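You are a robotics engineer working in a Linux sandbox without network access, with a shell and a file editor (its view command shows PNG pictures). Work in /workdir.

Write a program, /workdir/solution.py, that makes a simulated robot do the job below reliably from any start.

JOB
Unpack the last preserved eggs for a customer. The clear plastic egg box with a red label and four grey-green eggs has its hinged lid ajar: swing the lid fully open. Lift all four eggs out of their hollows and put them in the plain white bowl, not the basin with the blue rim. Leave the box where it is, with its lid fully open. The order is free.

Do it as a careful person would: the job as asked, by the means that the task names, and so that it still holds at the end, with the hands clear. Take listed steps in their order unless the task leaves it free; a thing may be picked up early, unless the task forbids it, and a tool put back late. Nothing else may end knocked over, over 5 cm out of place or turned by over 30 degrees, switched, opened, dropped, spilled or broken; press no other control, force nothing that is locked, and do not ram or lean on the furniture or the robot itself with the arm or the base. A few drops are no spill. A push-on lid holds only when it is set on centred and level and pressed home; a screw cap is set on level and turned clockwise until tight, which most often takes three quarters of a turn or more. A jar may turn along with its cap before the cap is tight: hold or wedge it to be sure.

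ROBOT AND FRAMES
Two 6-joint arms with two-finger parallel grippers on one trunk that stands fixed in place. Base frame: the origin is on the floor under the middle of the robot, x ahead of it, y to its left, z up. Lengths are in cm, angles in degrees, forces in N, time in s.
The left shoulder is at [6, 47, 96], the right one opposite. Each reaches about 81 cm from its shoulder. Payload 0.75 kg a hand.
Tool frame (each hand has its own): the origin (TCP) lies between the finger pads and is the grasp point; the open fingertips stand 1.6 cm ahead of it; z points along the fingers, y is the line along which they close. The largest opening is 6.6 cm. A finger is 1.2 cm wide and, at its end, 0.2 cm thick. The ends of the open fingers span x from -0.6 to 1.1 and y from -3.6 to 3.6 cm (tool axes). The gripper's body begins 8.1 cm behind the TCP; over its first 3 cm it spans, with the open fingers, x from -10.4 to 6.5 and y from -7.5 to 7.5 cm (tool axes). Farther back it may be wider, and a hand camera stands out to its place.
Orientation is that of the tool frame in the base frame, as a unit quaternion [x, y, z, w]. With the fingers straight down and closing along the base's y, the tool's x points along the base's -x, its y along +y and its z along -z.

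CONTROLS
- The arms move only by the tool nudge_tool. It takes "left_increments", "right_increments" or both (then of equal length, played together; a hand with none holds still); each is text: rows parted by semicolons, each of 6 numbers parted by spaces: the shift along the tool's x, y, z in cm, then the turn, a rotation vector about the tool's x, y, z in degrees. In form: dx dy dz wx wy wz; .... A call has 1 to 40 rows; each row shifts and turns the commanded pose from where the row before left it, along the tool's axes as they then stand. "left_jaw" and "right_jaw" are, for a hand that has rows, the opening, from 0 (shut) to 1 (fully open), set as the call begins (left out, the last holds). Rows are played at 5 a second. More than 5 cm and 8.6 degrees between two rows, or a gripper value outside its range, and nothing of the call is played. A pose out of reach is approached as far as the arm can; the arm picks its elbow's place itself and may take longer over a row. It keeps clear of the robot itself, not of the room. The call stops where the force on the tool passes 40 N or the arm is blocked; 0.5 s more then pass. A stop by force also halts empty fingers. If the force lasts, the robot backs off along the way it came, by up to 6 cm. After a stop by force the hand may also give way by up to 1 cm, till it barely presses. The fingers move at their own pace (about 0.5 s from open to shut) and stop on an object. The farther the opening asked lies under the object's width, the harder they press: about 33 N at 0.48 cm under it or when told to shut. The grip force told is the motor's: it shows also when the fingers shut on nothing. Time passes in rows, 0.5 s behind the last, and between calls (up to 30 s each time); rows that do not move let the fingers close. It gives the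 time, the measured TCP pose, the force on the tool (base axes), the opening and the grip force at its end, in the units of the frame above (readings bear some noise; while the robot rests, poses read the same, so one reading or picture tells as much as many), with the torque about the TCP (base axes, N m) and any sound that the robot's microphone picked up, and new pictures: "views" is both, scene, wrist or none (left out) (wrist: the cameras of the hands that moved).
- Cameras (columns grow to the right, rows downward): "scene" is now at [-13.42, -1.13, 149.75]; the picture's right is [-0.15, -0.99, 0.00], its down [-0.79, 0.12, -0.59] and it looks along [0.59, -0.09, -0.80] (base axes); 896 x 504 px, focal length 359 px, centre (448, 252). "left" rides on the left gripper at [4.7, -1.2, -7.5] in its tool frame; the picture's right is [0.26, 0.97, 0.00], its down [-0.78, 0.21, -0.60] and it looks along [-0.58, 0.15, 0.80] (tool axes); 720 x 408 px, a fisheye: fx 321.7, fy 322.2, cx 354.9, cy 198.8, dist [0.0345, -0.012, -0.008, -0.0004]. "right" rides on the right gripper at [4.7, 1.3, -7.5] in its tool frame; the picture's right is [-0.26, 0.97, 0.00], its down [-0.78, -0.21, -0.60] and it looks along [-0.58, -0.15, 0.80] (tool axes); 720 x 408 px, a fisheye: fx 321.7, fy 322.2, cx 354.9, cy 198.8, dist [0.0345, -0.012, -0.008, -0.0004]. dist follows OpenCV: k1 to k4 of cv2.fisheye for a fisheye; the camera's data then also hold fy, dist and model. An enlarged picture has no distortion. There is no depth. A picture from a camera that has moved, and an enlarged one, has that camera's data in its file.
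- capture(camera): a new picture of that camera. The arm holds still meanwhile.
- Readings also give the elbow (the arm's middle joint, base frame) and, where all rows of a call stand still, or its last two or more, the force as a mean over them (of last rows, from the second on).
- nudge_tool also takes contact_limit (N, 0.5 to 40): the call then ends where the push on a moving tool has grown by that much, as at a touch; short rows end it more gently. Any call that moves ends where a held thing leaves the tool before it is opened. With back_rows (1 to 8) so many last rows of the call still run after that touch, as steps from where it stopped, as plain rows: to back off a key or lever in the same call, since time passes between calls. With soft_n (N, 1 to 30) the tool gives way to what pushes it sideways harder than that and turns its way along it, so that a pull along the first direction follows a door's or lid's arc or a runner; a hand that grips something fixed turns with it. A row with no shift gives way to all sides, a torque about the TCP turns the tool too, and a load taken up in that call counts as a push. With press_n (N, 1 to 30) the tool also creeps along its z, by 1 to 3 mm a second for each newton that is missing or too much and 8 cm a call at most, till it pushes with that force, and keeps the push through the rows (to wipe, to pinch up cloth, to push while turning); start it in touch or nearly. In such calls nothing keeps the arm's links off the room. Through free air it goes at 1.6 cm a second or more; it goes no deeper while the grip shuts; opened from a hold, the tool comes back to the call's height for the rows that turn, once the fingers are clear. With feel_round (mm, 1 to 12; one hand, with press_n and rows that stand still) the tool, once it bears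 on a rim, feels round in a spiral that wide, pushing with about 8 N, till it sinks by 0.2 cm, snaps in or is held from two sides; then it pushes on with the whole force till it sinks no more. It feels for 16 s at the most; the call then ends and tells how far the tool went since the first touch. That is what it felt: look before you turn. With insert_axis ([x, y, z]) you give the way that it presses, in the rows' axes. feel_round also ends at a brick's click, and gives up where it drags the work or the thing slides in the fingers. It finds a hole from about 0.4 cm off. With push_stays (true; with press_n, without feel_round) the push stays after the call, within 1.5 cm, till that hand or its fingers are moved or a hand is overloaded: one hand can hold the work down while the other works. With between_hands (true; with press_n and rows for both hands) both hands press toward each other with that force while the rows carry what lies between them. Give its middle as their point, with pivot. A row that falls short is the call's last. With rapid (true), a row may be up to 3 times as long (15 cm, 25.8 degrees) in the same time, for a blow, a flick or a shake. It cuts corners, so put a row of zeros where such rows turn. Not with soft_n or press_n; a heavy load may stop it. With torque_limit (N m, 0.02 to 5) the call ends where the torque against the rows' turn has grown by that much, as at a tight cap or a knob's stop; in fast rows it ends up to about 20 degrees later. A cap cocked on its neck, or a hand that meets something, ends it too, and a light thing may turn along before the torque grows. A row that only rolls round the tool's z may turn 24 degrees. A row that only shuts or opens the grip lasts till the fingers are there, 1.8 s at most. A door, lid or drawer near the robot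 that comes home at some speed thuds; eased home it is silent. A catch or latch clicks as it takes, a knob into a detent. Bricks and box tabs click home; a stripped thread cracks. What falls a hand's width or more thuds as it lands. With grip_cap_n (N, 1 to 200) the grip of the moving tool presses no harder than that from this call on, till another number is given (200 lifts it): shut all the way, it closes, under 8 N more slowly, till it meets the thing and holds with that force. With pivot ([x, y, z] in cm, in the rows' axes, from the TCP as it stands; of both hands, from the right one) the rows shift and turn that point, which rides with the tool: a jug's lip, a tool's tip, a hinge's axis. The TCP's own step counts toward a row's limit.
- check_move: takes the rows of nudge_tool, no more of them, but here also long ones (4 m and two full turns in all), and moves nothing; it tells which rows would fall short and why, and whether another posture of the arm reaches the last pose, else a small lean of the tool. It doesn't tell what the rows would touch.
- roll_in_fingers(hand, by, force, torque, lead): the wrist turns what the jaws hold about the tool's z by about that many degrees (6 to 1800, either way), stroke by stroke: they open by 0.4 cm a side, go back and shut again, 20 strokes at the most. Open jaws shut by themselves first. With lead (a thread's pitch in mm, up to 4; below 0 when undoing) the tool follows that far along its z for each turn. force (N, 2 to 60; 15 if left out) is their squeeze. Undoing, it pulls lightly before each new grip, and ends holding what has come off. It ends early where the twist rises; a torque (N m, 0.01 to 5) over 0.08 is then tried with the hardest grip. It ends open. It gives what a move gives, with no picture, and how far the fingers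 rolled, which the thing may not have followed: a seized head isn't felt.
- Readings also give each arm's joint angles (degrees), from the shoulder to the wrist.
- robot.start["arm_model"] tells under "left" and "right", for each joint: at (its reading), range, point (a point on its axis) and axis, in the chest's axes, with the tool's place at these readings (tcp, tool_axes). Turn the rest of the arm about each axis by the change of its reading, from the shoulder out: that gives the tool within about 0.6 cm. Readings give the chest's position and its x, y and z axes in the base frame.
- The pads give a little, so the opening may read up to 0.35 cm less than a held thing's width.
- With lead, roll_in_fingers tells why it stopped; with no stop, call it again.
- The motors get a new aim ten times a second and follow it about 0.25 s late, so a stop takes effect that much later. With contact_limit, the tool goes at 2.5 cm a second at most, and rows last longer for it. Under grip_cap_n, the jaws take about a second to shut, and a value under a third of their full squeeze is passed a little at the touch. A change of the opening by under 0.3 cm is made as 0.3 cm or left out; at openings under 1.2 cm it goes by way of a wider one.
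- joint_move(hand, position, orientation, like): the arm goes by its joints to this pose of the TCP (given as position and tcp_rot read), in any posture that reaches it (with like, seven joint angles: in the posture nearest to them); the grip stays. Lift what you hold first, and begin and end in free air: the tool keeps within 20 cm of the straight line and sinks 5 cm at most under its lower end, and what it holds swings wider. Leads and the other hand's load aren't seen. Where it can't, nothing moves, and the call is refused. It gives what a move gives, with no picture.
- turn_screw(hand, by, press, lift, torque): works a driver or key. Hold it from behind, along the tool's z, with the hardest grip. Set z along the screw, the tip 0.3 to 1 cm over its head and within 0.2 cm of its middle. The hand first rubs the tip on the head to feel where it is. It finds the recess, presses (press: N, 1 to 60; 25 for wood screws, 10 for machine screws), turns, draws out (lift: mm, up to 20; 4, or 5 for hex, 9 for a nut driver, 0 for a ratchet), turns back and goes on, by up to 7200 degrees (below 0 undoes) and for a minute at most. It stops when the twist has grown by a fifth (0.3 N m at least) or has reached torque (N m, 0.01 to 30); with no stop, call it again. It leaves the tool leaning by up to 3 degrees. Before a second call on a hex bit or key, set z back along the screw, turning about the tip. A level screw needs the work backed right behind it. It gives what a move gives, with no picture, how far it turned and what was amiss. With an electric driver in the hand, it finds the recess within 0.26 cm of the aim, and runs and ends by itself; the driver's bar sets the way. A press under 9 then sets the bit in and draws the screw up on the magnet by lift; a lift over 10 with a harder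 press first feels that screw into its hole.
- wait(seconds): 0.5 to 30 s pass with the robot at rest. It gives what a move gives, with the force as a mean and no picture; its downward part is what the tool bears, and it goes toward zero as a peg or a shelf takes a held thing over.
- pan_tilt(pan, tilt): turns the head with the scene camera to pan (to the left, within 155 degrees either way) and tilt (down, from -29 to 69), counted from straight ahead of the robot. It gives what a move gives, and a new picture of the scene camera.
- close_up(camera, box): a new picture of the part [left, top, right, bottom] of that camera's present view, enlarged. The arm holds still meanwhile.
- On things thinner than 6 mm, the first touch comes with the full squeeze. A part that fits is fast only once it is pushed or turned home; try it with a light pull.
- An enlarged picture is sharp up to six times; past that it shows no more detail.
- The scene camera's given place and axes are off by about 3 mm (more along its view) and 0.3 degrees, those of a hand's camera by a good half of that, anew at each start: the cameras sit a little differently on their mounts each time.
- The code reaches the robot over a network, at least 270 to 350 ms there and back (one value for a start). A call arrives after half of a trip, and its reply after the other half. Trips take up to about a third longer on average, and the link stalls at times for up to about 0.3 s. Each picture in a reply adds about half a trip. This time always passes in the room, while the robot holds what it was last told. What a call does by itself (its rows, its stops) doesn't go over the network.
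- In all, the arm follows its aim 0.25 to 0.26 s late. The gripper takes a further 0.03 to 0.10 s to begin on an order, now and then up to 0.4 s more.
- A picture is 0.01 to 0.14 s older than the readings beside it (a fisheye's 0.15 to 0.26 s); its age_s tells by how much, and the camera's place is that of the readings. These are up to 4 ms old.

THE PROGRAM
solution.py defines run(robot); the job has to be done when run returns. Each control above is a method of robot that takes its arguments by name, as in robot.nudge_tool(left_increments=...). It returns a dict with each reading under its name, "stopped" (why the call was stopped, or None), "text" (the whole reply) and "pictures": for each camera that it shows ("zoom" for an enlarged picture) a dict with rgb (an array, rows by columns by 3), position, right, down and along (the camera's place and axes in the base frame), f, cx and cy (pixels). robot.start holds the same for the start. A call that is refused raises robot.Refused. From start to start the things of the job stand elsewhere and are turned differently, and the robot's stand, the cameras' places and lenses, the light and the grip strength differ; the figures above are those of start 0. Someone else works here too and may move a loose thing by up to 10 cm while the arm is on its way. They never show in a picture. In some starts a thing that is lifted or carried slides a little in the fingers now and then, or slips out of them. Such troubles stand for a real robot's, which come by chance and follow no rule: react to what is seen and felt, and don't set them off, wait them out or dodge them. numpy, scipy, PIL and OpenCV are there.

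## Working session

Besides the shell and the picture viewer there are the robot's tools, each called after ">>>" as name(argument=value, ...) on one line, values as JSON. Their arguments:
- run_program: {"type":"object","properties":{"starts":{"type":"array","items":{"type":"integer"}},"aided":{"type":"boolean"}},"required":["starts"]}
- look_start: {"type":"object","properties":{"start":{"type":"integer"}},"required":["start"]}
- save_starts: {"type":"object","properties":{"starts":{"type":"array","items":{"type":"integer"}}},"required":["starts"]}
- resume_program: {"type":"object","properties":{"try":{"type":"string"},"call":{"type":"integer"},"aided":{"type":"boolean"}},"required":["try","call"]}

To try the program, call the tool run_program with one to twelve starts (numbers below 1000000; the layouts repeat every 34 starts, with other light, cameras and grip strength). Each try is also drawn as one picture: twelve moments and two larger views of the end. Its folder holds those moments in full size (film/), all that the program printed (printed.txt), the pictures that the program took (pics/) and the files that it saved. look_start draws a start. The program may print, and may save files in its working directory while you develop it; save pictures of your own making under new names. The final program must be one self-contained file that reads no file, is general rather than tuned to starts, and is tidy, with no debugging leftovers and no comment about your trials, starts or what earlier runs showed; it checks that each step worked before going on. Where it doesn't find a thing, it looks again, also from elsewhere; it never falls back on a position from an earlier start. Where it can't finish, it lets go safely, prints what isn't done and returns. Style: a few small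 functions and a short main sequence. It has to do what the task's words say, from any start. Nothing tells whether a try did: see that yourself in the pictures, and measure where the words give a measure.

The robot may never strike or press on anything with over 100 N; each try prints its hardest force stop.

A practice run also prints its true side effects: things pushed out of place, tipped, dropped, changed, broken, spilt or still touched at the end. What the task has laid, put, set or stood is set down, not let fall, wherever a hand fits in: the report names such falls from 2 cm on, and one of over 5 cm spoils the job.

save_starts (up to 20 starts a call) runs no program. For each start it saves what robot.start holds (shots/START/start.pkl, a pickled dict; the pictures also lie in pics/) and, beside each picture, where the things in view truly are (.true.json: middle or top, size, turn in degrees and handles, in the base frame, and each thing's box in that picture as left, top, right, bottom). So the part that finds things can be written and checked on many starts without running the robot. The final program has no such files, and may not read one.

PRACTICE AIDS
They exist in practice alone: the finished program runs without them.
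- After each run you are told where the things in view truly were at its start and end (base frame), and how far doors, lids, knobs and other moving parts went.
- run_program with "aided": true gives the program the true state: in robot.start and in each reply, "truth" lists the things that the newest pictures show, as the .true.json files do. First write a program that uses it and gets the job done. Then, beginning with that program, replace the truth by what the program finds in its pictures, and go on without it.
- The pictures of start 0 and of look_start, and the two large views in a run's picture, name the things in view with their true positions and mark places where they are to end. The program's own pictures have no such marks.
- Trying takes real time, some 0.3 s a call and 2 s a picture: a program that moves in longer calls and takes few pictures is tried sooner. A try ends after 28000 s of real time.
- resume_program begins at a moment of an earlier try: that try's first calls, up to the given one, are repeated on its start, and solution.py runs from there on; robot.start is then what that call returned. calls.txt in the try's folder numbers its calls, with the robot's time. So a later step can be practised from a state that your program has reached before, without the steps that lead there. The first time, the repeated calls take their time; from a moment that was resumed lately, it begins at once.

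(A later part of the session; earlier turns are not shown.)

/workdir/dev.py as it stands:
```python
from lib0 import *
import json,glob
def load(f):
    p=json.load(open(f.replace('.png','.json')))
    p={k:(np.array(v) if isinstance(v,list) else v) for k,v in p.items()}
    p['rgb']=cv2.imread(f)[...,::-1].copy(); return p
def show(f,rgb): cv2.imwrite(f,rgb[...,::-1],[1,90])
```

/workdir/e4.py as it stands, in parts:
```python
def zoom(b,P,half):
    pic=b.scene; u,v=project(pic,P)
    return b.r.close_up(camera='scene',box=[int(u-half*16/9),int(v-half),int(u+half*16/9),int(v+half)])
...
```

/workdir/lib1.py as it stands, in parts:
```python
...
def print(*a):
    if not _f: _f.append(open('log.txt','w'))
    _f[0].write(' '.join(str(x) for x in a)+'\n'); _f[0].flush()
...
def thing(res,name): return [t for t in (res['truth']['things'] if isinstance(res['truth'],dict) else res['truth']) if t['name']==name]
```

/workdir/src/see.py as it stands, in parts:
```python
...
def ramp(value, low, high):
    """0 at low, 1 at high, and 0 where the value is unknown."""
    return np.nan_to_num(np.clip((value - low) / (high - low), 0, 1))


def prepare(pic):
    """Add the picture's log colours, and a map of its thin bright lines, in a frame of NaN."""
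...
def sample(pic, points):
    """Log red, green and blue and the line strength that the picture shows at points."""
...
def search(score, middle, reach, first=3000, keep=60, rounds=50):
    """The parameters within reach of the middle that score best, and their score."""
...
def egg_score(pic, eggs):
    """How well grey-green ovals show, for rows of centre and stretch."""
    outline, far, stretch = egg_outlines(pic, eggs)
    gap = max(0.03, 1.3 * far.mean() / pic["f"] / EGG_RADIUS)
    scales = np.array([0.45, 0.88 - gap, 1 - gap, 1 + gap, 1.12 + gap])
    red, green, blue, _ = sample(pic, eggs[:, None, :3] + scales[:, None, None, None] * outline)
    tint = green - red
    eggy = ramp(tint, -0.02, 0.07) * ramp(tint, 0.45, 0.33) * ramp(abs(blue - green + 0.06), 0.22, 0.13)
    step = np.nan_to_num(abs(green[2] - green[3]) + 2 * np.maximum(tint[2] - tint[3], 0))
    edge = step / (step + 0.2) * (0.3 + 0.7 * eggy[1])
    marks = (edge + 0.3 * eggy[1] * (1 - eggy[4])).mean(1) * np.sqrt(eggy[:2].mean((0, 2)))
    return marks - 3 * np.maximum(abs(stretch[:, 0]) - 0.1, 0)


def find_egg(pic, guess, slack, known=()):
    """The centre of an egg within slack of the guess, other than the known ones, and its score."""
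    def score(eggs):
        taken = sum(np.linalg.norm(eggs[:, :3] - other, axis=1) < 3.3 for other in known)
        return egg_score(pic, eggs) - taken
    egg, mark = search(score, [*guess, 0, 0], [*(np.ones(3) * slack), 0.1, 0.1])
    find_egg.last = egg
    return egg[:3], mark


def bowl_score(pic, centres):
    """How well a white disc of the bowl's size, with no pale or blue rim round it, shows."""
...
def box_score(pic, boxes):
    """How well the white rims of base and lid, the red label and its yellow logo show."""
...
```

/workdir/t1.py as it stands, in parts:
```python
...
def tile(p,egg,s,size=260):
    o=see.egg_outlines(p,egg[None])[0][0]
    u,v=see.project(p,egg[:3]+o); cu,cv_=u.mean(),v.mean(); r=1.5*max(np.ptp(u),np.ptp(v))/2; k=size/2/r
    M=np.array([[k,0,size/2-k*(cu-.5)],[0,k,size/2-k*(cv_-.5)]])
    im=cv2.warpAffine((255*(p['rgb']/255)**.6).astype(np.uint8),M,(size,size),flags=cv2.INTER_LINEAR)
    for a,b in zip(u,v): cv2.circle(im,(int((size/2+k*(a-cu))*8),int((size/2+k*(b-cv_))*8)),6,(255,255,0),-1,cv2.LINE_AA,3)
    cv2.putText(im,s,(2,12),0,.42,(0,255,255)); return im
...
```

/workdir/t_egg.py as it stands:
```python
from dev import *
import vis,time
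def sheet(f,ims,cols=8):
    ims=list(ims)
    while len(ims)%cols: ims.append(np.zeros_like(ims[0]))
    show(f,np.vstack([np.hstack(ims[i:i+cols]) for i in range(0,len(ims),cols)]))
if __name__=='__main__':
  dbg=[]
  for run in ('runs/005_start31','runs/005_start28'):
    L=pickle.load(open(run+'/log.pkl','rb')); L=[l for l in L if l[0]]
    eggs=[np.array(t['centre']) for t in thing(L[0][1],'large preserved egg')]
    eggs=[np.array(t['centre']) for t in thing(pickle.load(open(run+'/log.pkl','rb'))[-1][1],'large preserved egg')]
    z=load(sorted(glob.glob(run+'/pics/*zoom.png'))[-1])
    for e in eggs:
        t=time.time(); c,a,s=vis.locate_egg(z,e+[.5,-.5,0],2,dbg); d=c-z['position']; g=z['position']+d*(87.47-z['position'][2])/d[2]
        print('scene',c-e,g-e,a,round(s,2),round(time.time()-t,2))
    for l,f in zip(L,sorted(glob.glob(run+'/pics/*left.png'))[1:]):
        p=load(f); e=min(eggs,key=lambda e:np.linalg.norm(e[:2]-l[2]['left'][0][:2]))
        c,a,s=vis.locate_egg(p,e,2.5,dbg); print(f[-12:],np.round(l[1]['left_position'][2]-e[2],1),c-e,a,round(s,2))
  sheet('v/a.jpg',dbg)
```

View /workdir/v/a.jpg

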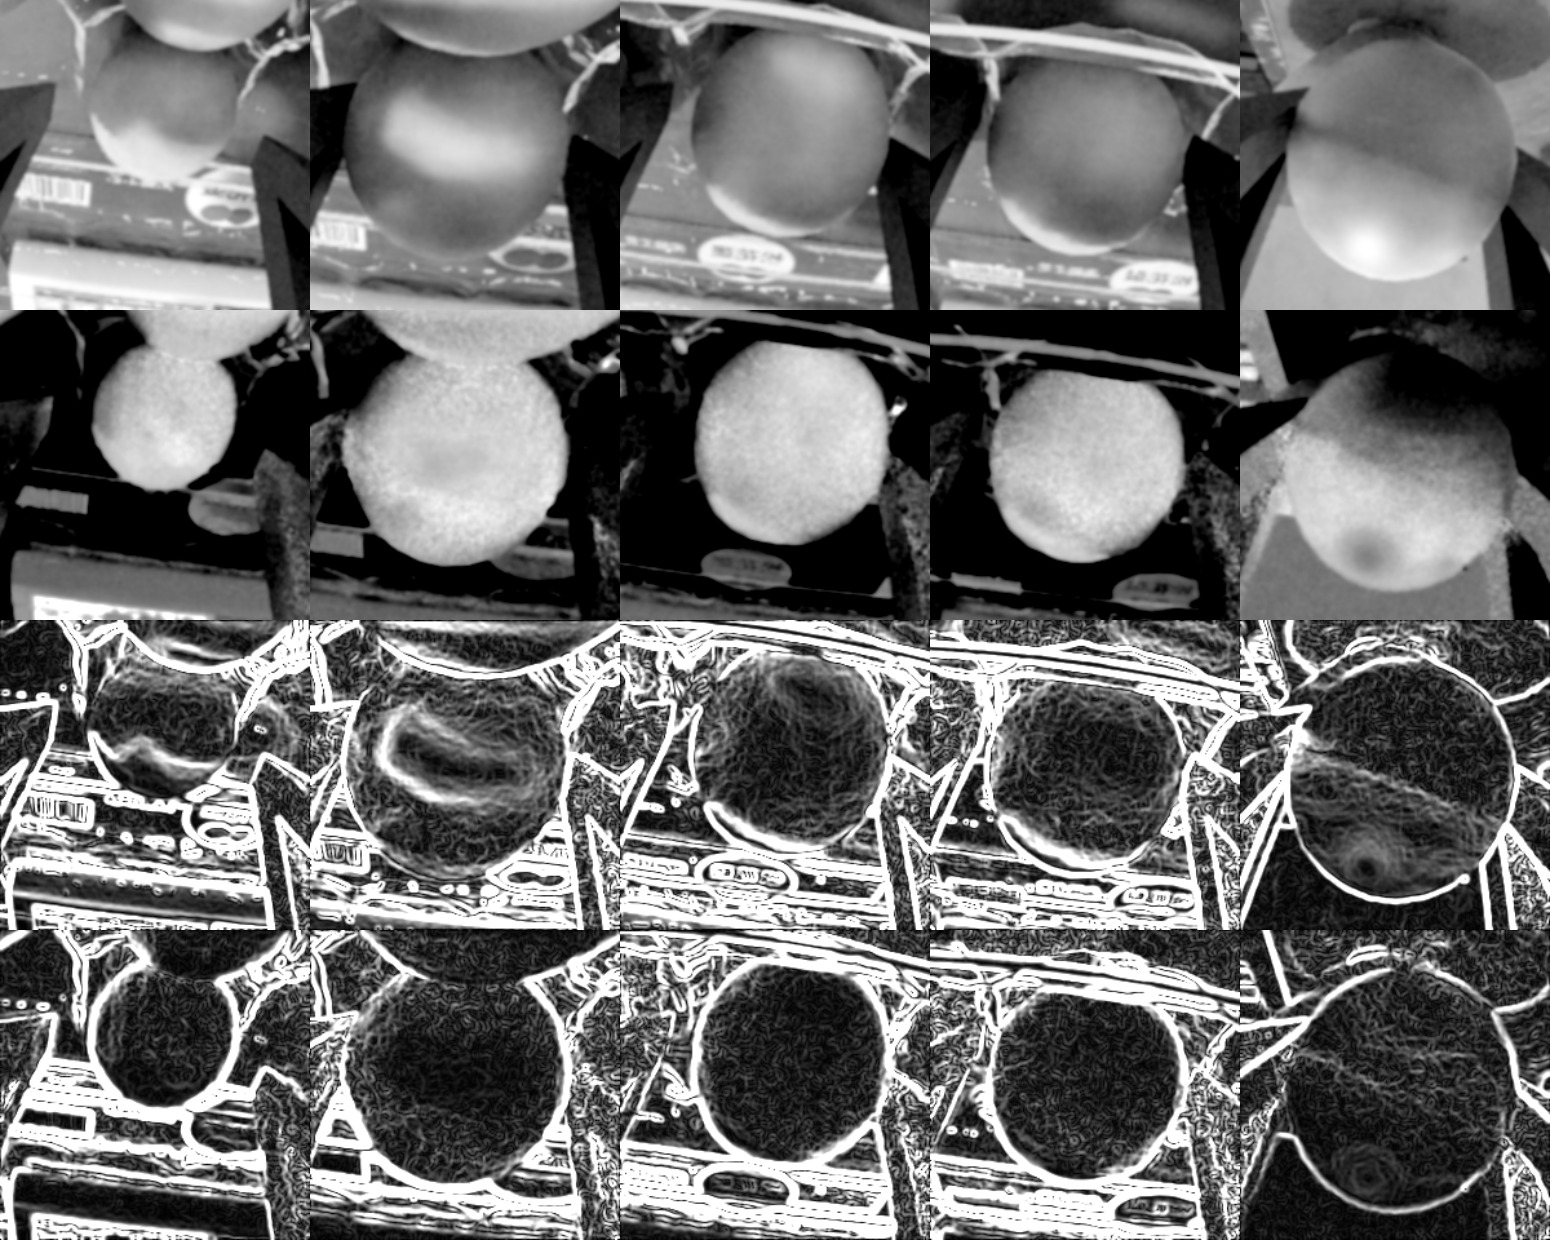

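```bash
cd /workdir && python3 - <<'E'
s=open('src/see.py').read()
a=s.index('    scales = np.array([0.45'); b=s.index('def find_egg')
s=s[:a]+'''    scales = np.array([0.3, 0.65, 1 - 3 * gap, 1 - gap, 1 + gap, 1.12 + gap])
    red, green, blue, _ = sample(pic, eggs[:, None, :3] + scales[:, None, None, None] * outline)
    tint = green - red
    eggy = ramp(tint, -0.02, 0.07) * ramp(tint, 0.45, 0.33) * ramp(abs(blue - green + 0.06), 0.22, 0.13)
    greener, brighter = np.diff(-tint[2:5], axis=0), abs(np.diff(green[2:5], axis=0))
    step = np.nan_to_num(3 * (greener[1] - 0.5 * abs(greener[0])).clip(0) + (brighter[1] - brighter[0]).clip(0) * (1 - 0.7 * eggy[5]))
    edge = step / (step + 0.3) * ramp(tint[2], -0.3, -0.1)
    marks = (edge + 0.2 * eggy[1] * (1 - eggy[5])).mean(1) * np.sqrt(eggy[:2].mean((0, 2)))
    return marks - 3 * np.maximum(abs(stretch[:, 0]) - 0.1, 0) - 2 * (abs(stretch[:, 0]) - 0.04) ** 2


'''+s[b:]
open('src/see.py','w').write(s)
E
python3 t1.py
```

```text
/008_left see [45.84 17.56 85.87] [1.83 1.15 9.7 ] old [1.92 1.12 9.48] 0.88 0.15 0.16
/011_left see [46.31 17.91 86.25] [-0.22  0.33  4.77] old [-0.88  0.65  5.72] 0.77 0.09 0.16
/017_left see [46.66 18.22 86.58] [ 0.55 -0.1   1.75] old [0.06 0.15 2.5 ] 0.79 0.07 0.16
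/020_left see [46.66 18.21 86.64] [ 0.79 -0.35  1.2 ] old [ 0.33 -0.08  1.9 ] 0.83 0.06 0.17
/024_left final [46.83 18.14 86.74] [ 0.69 -0.37  0.13] old [-0.26  0.11  1.35] 0.82 0.04 0.17
/029_left inhand [46.68 18.68 91.85] [ 0.66 -0.04 -0.27] old [ 0.61  0.01 -0.3 ] 0.94 0.06 0.18
/032_left inhand [44.78  0.44 99.31] [-0.74  0.16  0.9 ] old [ 0.78  0.02 -0.35] 0.38 0.16 0.18
034_right see [44.37  1.46 98.72] [0.42 0.29 7.99] old [0.44 0.24 7.79] 0.8 0.06 0.16
040_right see [44.51  1.21 98.49] [ 0.22 -0.15  4.97] old [ 0.21 -0.13  4.96] 0.89 0.09 0.17
044_right see [44.48  0.92 98.52] [ 0.44 -0.18  2.5 ] old [ 0.53 -0.14  2.28] 0.91 0.09 0.17
046_right final [44.68  0.95 98.37] [ 0.02 -0.18  0.81] old [ 0.3  -0.15  0.46] 0.86 0.13 0.15
052_right inhand [44.46  0.79 98.41] [ 0.29 -0.32  0.57] old [ 0.3  -0.28  0.31] 0.99 0.09 0.17
056_right inhand [ 44.2  -18.29  95.42] [ 0.17 -0.34  0.53] old [ 0.17 -0.4   0.3 ] 0.65 0.09 0.17
/067_left see [40.02 23.32 86.1 ] [1.43 1.47 8.88] old [1.49 1.46 8.62] 0.97 0.15 0.15
/069_left see [40.59 23.63 86.42] [-0.3   0.28  4.97] old [-0.23  0.28  4.8 ] 0.98 0.08 0.15
/075_left see [40.79 23.66 86.56] [-0.02 -0.08  2.77] old [-0.05 -0.05  2.81] 0.96 0.07 0.16
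/078_left see [40.75 23.59 86.73] [ 0.42 -0.14  1.79] old [ 0.39 -0.11  1.89] 0.96 0.06 0.16
/084_left final [40.93 23.69 86.7 ] [0.62 0.19 1.07] old [0.51 0.26 1.27] 0.92 0.04 0.17
/090_left inhand [39.88 24.33 89.38] [1.14 0.01 2.2 ] old [1.17 0.04 2.25] 1.02 0.13 0.16
/093_left inhand [44.5   1.97 97.83] [ 1.12 -0.02  2.52] old [1.44 0.06 2.22] 0.6 0.1 0.17
095_right see [44.47  1.61 97.64] [ 0.3  -0.61  8.38] old [ 0.42 -0.59  7.93] 0.97 0.03 0.16
097_right see [44.46  1.3  97.58] [ 0.25 -0.26  5.24] old [ 0.25 -0.26  5.18] 0.95 0.02 0.15
100_right see [44.52  1.16 97.45] [ 0.33 -0.2   2.77] old [ 0.39 -0.16  2.62] 0.96 0.03 0.16
102_right final [44.51  0.96 97.49] [ 0.23 -0.15  0.54] old [ 0.25 -0.14  0.48] 0.97 0.02 0.18
108_right inhand [44.57  1.01 97.33] [ 0.2  -0.31  0.57] old [ 0.22 -0.24  0.3 ] 0.98 0.03 0.17
112_right inhand [ 44.2  -23.46  96.49] [ 0.15 -0.31  0.69] old [ 0.21 -0.37  0.42] 0.65 0.06 0.16
/122_left see [39.27 18.77 86.33] [1.82 2.39 7.72] old [1.91 2.44 7.57] 0.98 0.12 0.16
/127_left see [39.57 18.95 86.62] [-0.22 -0.17  4.75] old [-0.21 -0.16  4.75] 0.98 0.06 0.17
/132_left see [39.96 18.98 86.58] [-0.02  0.02  3.  ] old [0.   0.01 3.  ] 0.94 0.05 0.16
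/136_left see [40.16 18.95 86.62] [ 0.09 -0.01  1.68] old [-0.02  0.04  1.93] 0.89 0.05 0.16
/142_left final [41.46 19.04 86.39] [-0.27  0.14  1.4 ] old [-0.48  0.22  1.68] 0.86 0.09 0.17
/147_left inhand [40.02 19.89 91.24] [-0.16  0.05  0.39] old [-0.19  0.12  0.39] 0.98 0.05 0.16
/149_left inhand [44.6   0.44 97.61] [-1.41  0.17  1.46] old [-0.01  0.13  0.28] 0.34 0.12 0.18
151_right see [44.18  1.29 97.08] [ 0.75 -0.59  8.32] old [ 0.79 -0.6   8.08] 0.92 0.07 0.14
154_right see [44.24  1.06 96.91] [ 0.22 -0.33  5.25] old [ 0.27 -0.32  5.07] 0.93 0.08 0.14
156_right see [44.25  0.83 96.86] [ 0.29 -0.24  2.75] old [ 0.32 -0.24  2.68] 0.97 0.08 0.16
```

View /workdir/v/a.jpg

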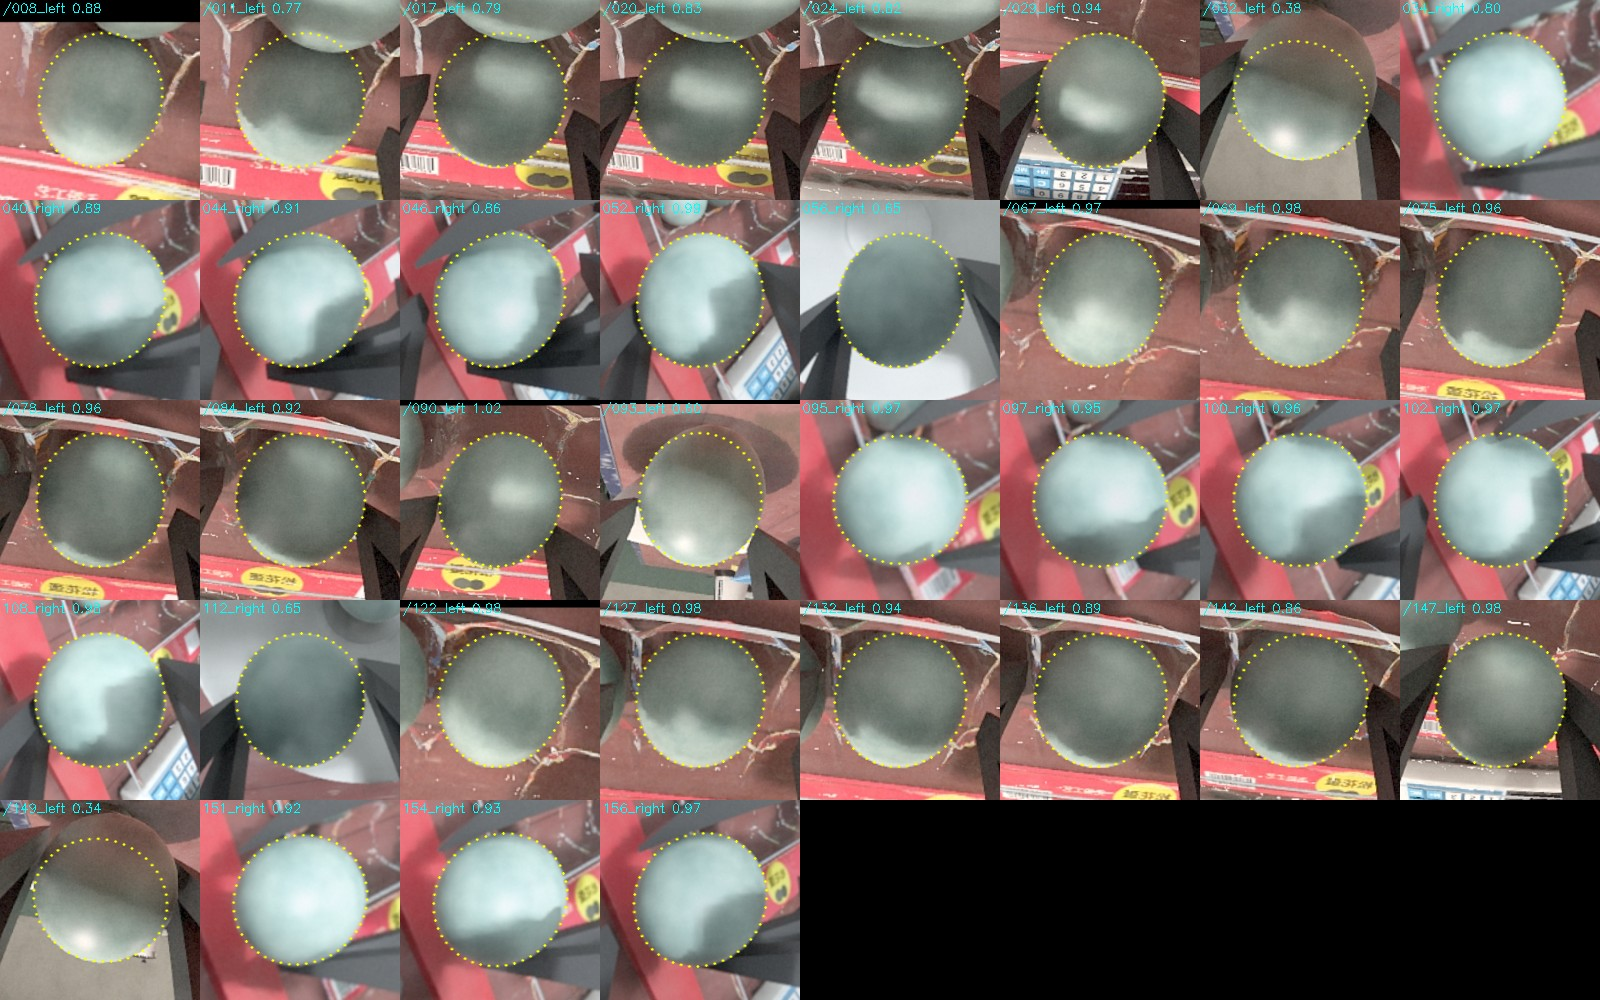

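```bash
cd /workdir && cat > t2.py <<'E'
import sys; sys.path.insert(0,'src')
from dev import *
import see,time
for s in range(0,34):
    p=see.prepare(load(f'shots/{s}/pics/000_scene.png')); T=json.load(open(f'shots/{s}/pics/000_scene.true.json'))['things']
    piv=np.array([t['pivot'] for t in T if 'lid' in t['name']][0]); bw=np.array([t['centre'] for t in T if 'bowl' in t['name']][0])
    t=time.time()
    b,m=see.search(lambda b:see.box_score(p,b),[50,15,0,88],[18,25,20,88],first=40000,keep=150,rounds=60)
    t1=time.time()
    w,n=see.search(lambda b:see.bowl_score(p,b),[48,-10,see.BOWL_RIM],[24,45,0],first=8000)
    w2,n2=see.search(lambda b:see.bowl_score(p,b)-(np.linalg.norm(b[:,:2]-bw[:2],axis=1)<12),[55,-10,see.BOWL_RIM],[30,55,0],first=8000)
    print(s,'box',b-[*piv[:2],0,23.6],round(m,2),'bowl',w[:2]-bw[:2],round(n,2),'other',w2[:2].round(),round(n2,2),round(t1-t,1),round((time.time()-t1)/2,1))
E
python3 t2.py
```

```text
0 box [ 0.16  0.09 -0.37  0.02] 0.77 bowl [-0.19  0.14] 0.87 other [63.  9.] 0.36 0.3 0.2
1 box [ 0.37  0.1  -0.58  1.84] 0.67 bowl [ 0.54 -0.11] 0.94 other [64. 14.] 0.35 0.3 0.2
2 box [ 0.35 -0.35 -1.15  0.51] 0.64 bowl [ 0.17 -0.15] 0.98 other [ 75. -16.] 0.38 0.3 0.2
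3 box [-0.17  0.14 -0.08  1.09] 0.6 bowl [-0.15  0.17] 0.84 other [52. 41.] 0.49 0.4 0.2
4 box [ 0.05  0.27 -0.25  7.76] 0.65 bowl [ 0.33 -0.17] 0.69 other [68.  9.] 0.38 0.3 0.2
5 box [-0.23 -0.06  0.54  0.01] 0.76 bowl [-11.24  50.94] 0.39 other [44. 40.] 0.44 0.3 0.2
6 box [ 0.66  0.27 -0.13  1.13] 0.72 bowl [0.04 0.26] 0.73 other [69.  4.] 0.37 0.3 0.2
7 box [ 0.2   0.07 -0.05  0.47] 0.72 bowl [-0.5  -0.08] 0.58 other [44. 44.] 0.41 0.3 0.2
8 box [ 0.27 -0.17 -0.44  0.75] 0.78 bowl [ 0.43 -0.22] 0.96 other [63.  8.] 0.35 0.3 0.2
9 box [-0.43  0.26  0.37  0.91] 0.83 bowl [-0.51  0.6 ] 0.8 other [58.  4.] 0.29 0.3 0.2
10 box [-0.43  0.15 -0.24  0.21] 0.65 bowl [-1.02  0.95] 0.68 other [67. 14.] 0.41 0.3 0.2
11 box [-0.72 -0.32 -0.14  1.21] 0.62 bowl [-0.89 -0.27] 0.63 other [ 80. -48.] 0.4 0.3 0.2
12 box [ 0.31  0.01 -0.15  0.16] 0.83 bowl [0.43 0.07] 0.84 other [44. 41.] 0.4 0.3 0.2
13 box [ 0.69 -0.4  -0.99  4.07] 0.78 bowl [ 0.49 -0.08] 0.82 other [47. 41.] 0.44 0.3 0.2
14 box [0.3  0.66 0.31 6.29] 0.67 bowl [0.44 0.43] 0.79 other [68. 10.] 0.38 0.3 0.2
15 box [ 0.84  0.05 -0.77  0.03] 0.75 bowl [0.49 0.15] 0.94 other [64.  9.] 0.41 0.3 0.2
16 box [0.86 0.01 0.26 0.95] 0.77 bowl [ 0.75 -0.2 ] 0.74 other [45. 40.] 0.49 0.3 0.2
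17 box [ 0.13 -0.19 -0.09  0.72] 0.67 bowl [-0.04 -0.01] 0.97 other [44. 45.] 0.42 0.3 0.2
18 box [ 0.14  0.24 -1.56  6.62] 0.69 bowl [-0.09  0.36] 0.74 other [68.  9.] 0.48 0.3 0.2
19 box [ 0.08 -0.02 -1.01  2.16] 0.71 bowl [-0.21  0.05] 0.86 other [63. 14.] 0.4 0.3 0.2
20 box [ 0.3  -0.04  0.5   4.6 ] 0.72 bowl [ 0.09 -0.13] 0.68 other [68.  4.] 0.41 0.3 0.1
21 box [-0.18 -0.07  0.26 -0.08] 0.76 bowl [-0.53 -0.22] 0.65 other [67.  9.] 0.41 0.3 0.1
22 box [ 0.42 -0.68 -1.37  0.56] 0.77 bowl [ 0.31 -0.89] 0.94 other [48. 39.] 0.4 0.3 0.2
23 box [ 0.03 -0.15 -0.49  0.12] 0.69 bowl [-0.28  0.01] 0.91 other [46. 45.] 0.38 0.3 0.2
24 box [-0.49  0.18 -0.2   0.39] 0.77 bowl [-0.59  0.19] 0.68 other [43. 43.] 0.42 0.3 0.2
25 box [-0.16 -0.17 -0.04  0.93] 0.61 bowl [-0.41 -0.14] 0.73 other [51. 41.] 0.45 0.3 0.2
26 box [ 0.48 -0.22 -0.55 -0.31] 0.79 bowl [ 0.5  -0.11] 0.97 other [41. 45.] 0.41 0.3 0.1
27 box [-0.02  0.49  0.76  1.13] 0.73 bowl [-0.45  0.69] 0.88 other [51. 40.] 0.37 0.3 0.2
28 box [ 0.02 -0.04 -0.32  0.2 ] 0.77 bowl [-0.15 -0.06] 0.97 other [ 70. -16.] 0.41 0.3 0.2
29 box [-0.39 -0.93  0.21  0.43] 0.71 bowl [-0.55 -0.81] 0.81 other [51. 40.] 0.37 0.3 0.1
30 box [-0.33 -0.28 -0.25  1.52] 0.73 bowl [-0.73  0.06] 0.93 other [43. 45.] 0.37 0.3 0.2
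31 box [-0.15  0.33 -0.95  6.64] 0.75 bowl [-0.16  0.44] 0.97 other [63. 14.] 0.37 0.3 0.2
32 box [-0.24  3.51  0.92 23.14] 0.5 bowl [-0.35  0.05] 0.87 other [67. 12.] 0.38 0.3 0.1
33 box [ 0.4  -0.02 -0.9   0.89] 0.76 bowl [ 0.66 -0.07] 0.84 other [ 78. -51.] 0.39 0.3 0.1
```

```bash
cd /workdir && cat > t3.py <<'E'
import sys; sys.path.insert(0,'src')
from dev import *
import see,time,re
from t1 import tile,sheet
dbg=[]
Z=sorted(glob.glob('runs/006_start31/pics/*zoom.png'))
T=[l for l in open('runs/006_start31/log.txt') if 'TRUTH' in l]
for f,l in zip(Z,T):
    if f[-12:-9] not in ('064','119','174'): continue
    eggs=[np.array(e[0]) for e in eval(l.split('eggs')[1])]; eggs=[e for e in eggs if e[1]<0]
    p=see.prepare(load(f)); known=[]
    for k in range(len(eggs)+1):
        c,s=see.find_egg(p,[44.2,-19.8,89],[6,6,3],known); known.append(c)
        e=min(eggs,key=lambda e:np.linalg.norm(e-c)); print(f[-12:],c,c-e,round(s,2)); dbg.append(tile(p,see.find_egg.last,'%.2f'%s,200))
for run in ('005_start31','005_start28','005_start0','005_start24'):
    try: L=pickle.load(open(f'runs/{run}/log.pkl','rb'))
    except Exception as e: print(run,e); continue
    eggs=[np.array(t['centre']) for t in thing(L[-1][1],'large preserved egg')]
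    p=see.prepare(load(sorted(glob.glob(f'runs/{run}/pics/*zoom.png'))[-1])); known=[]
    for k in range(5):
        c,s=see.find_egg(p,np.mean(eggs,0),[9,15,2.5],known); known.append(c)
        e=min(eggs,key=lambda e:np.linalg.norm(e-c)); print(run,c,c-e,round(s,2)); dbg.append(tile(p,see.find_egg.last,'%.2f'%s,200))
for f in ('runs/006_start31/pics/002_scene.png','runs/006_start31/pics/166_scene.png'):
    p=see.prepare(load(f)); known=[]
    for k in range(7):
        c,s=see.search(lambda e:see.egg_score(p,e)-sum(np.linalg.norm(e[:,:3]-o[:3],axis=1)<3.3 for o in known),[48,-5,87.4,0,0],[22,48,0,0,0],first=12000,rounds=15); known.append(c)
        print(f[-13:],c[:3],round(s,2)); dbg.append(tile(p,c,'%.2f'%s,200))
sheet('v/a.jpg',dbg,8)
E
time python3 t3.py
```

```text
064_zoom.png [ 44.01 -18.95  86.02] [ 1.61 -0.05 -2.08] 0.55
064_zoom.png [ 38.97 -17.03  91.13] [-3.43  1.87  3.03] 0.5
119_zoom.png [ 42.73 -18.59  86.97] [ 0.83  0.21 -1.23] 0.49
119_zoom.png [ 38.57 -17.03  91.19] [-3.33  1.77  2.99] 0.46
119_zoom.png [ 47.29 -23.26  86.13] [ 2.99 -0.66 -3.47] 0.45
174_zoom.png [ 43.52 -18.74  86.16] [ 1.52 -0.04 -2.04] 0.48
174_zoom.png [ 38.41 -16.89  91.45] [-3.59  1.81  3.25] 0.47
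174_zoom.png [ 41.02 -17.74  88.7 ] [-0.98  0.96  0.5 ] 0.43
174_zoom.png [ 48.28 -18.14  87.34] [ 1.98 -0.24 -2.26] 0.44
005_start31 [41.12 22.52 86.61] [ 0.62  0.62 -0.89] 0.93
005_start31 [41.62 11.69 86.13] [ 1.02  0.69 -1.37] 0.95
005_start31 [38.97 11.08 89.27] [-1.63  0.08  1.77] 0.86
005_start31 [40.75 16.97 86.88] [ 0.15  0.57 -0.62] 0.84
005_start31 [46.35 16.94 87.19] [-0.05  0.44 -0.31] 0.81
005_start28 [36.71 11.17 86.31] [ 0.91  0.17 -1.19] 0.98
005_start28 [36.18 22.06 86.76] [ 0.68  0.26 -0.74] 1.0
005_start28 [36.03 16.57 86.91] [ 0.33  0.17 -0.59] 0.88
005_start28 [41.71 16.49 87.15] [ 0.31  0.09 -0.35] 0.83
005_start28 [34.54 10.67 89.06] [-1.26 -0.33  1.56] 0.87
005_start0 [Errno 2] No such file or directory: 'runs/005_start0/log.pkl'
005_start24 [Errno 2] No such file or directory: 'runs/005_start24/log.pkl'
002_scene.png [40.32 22.18 87.4 ] 0.89
002_scene.png [40.5  11.56 87.4 ] 0.87
002_scene.png [40.32 16.79 87.4 ] 0.8
002_scene.png [44.64 16.62 87.4 ] 0.57
002_scene.png [33.71 41.21 87.4 ] 0.44
002_scene.png [ 30.85 -35.66  87.4 ] 0.42
002_scene.png [68.05 23.22 87.4 ] 0.43
166_scene.png [39.71 14.92 87.4 ] 0.99
166_scene.png [ 59.33 -23.29  87.4 ] 0.59
166_scene.png [ 46.22 -22.88  87.4 ] 0.56
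166_scene.png [ 42.65 -18.51  87.4 ] 0.51
166_scene.png [34.08 42.18 87.4 ] 0.49
166_scene.png [64.22 42.02 87.4 ] 0.47
166_scene.png [ 30.86 -29.    87.4 ] 0.39
real	0m6.790s
user	0m6.579s
sys	0m0.152s
```

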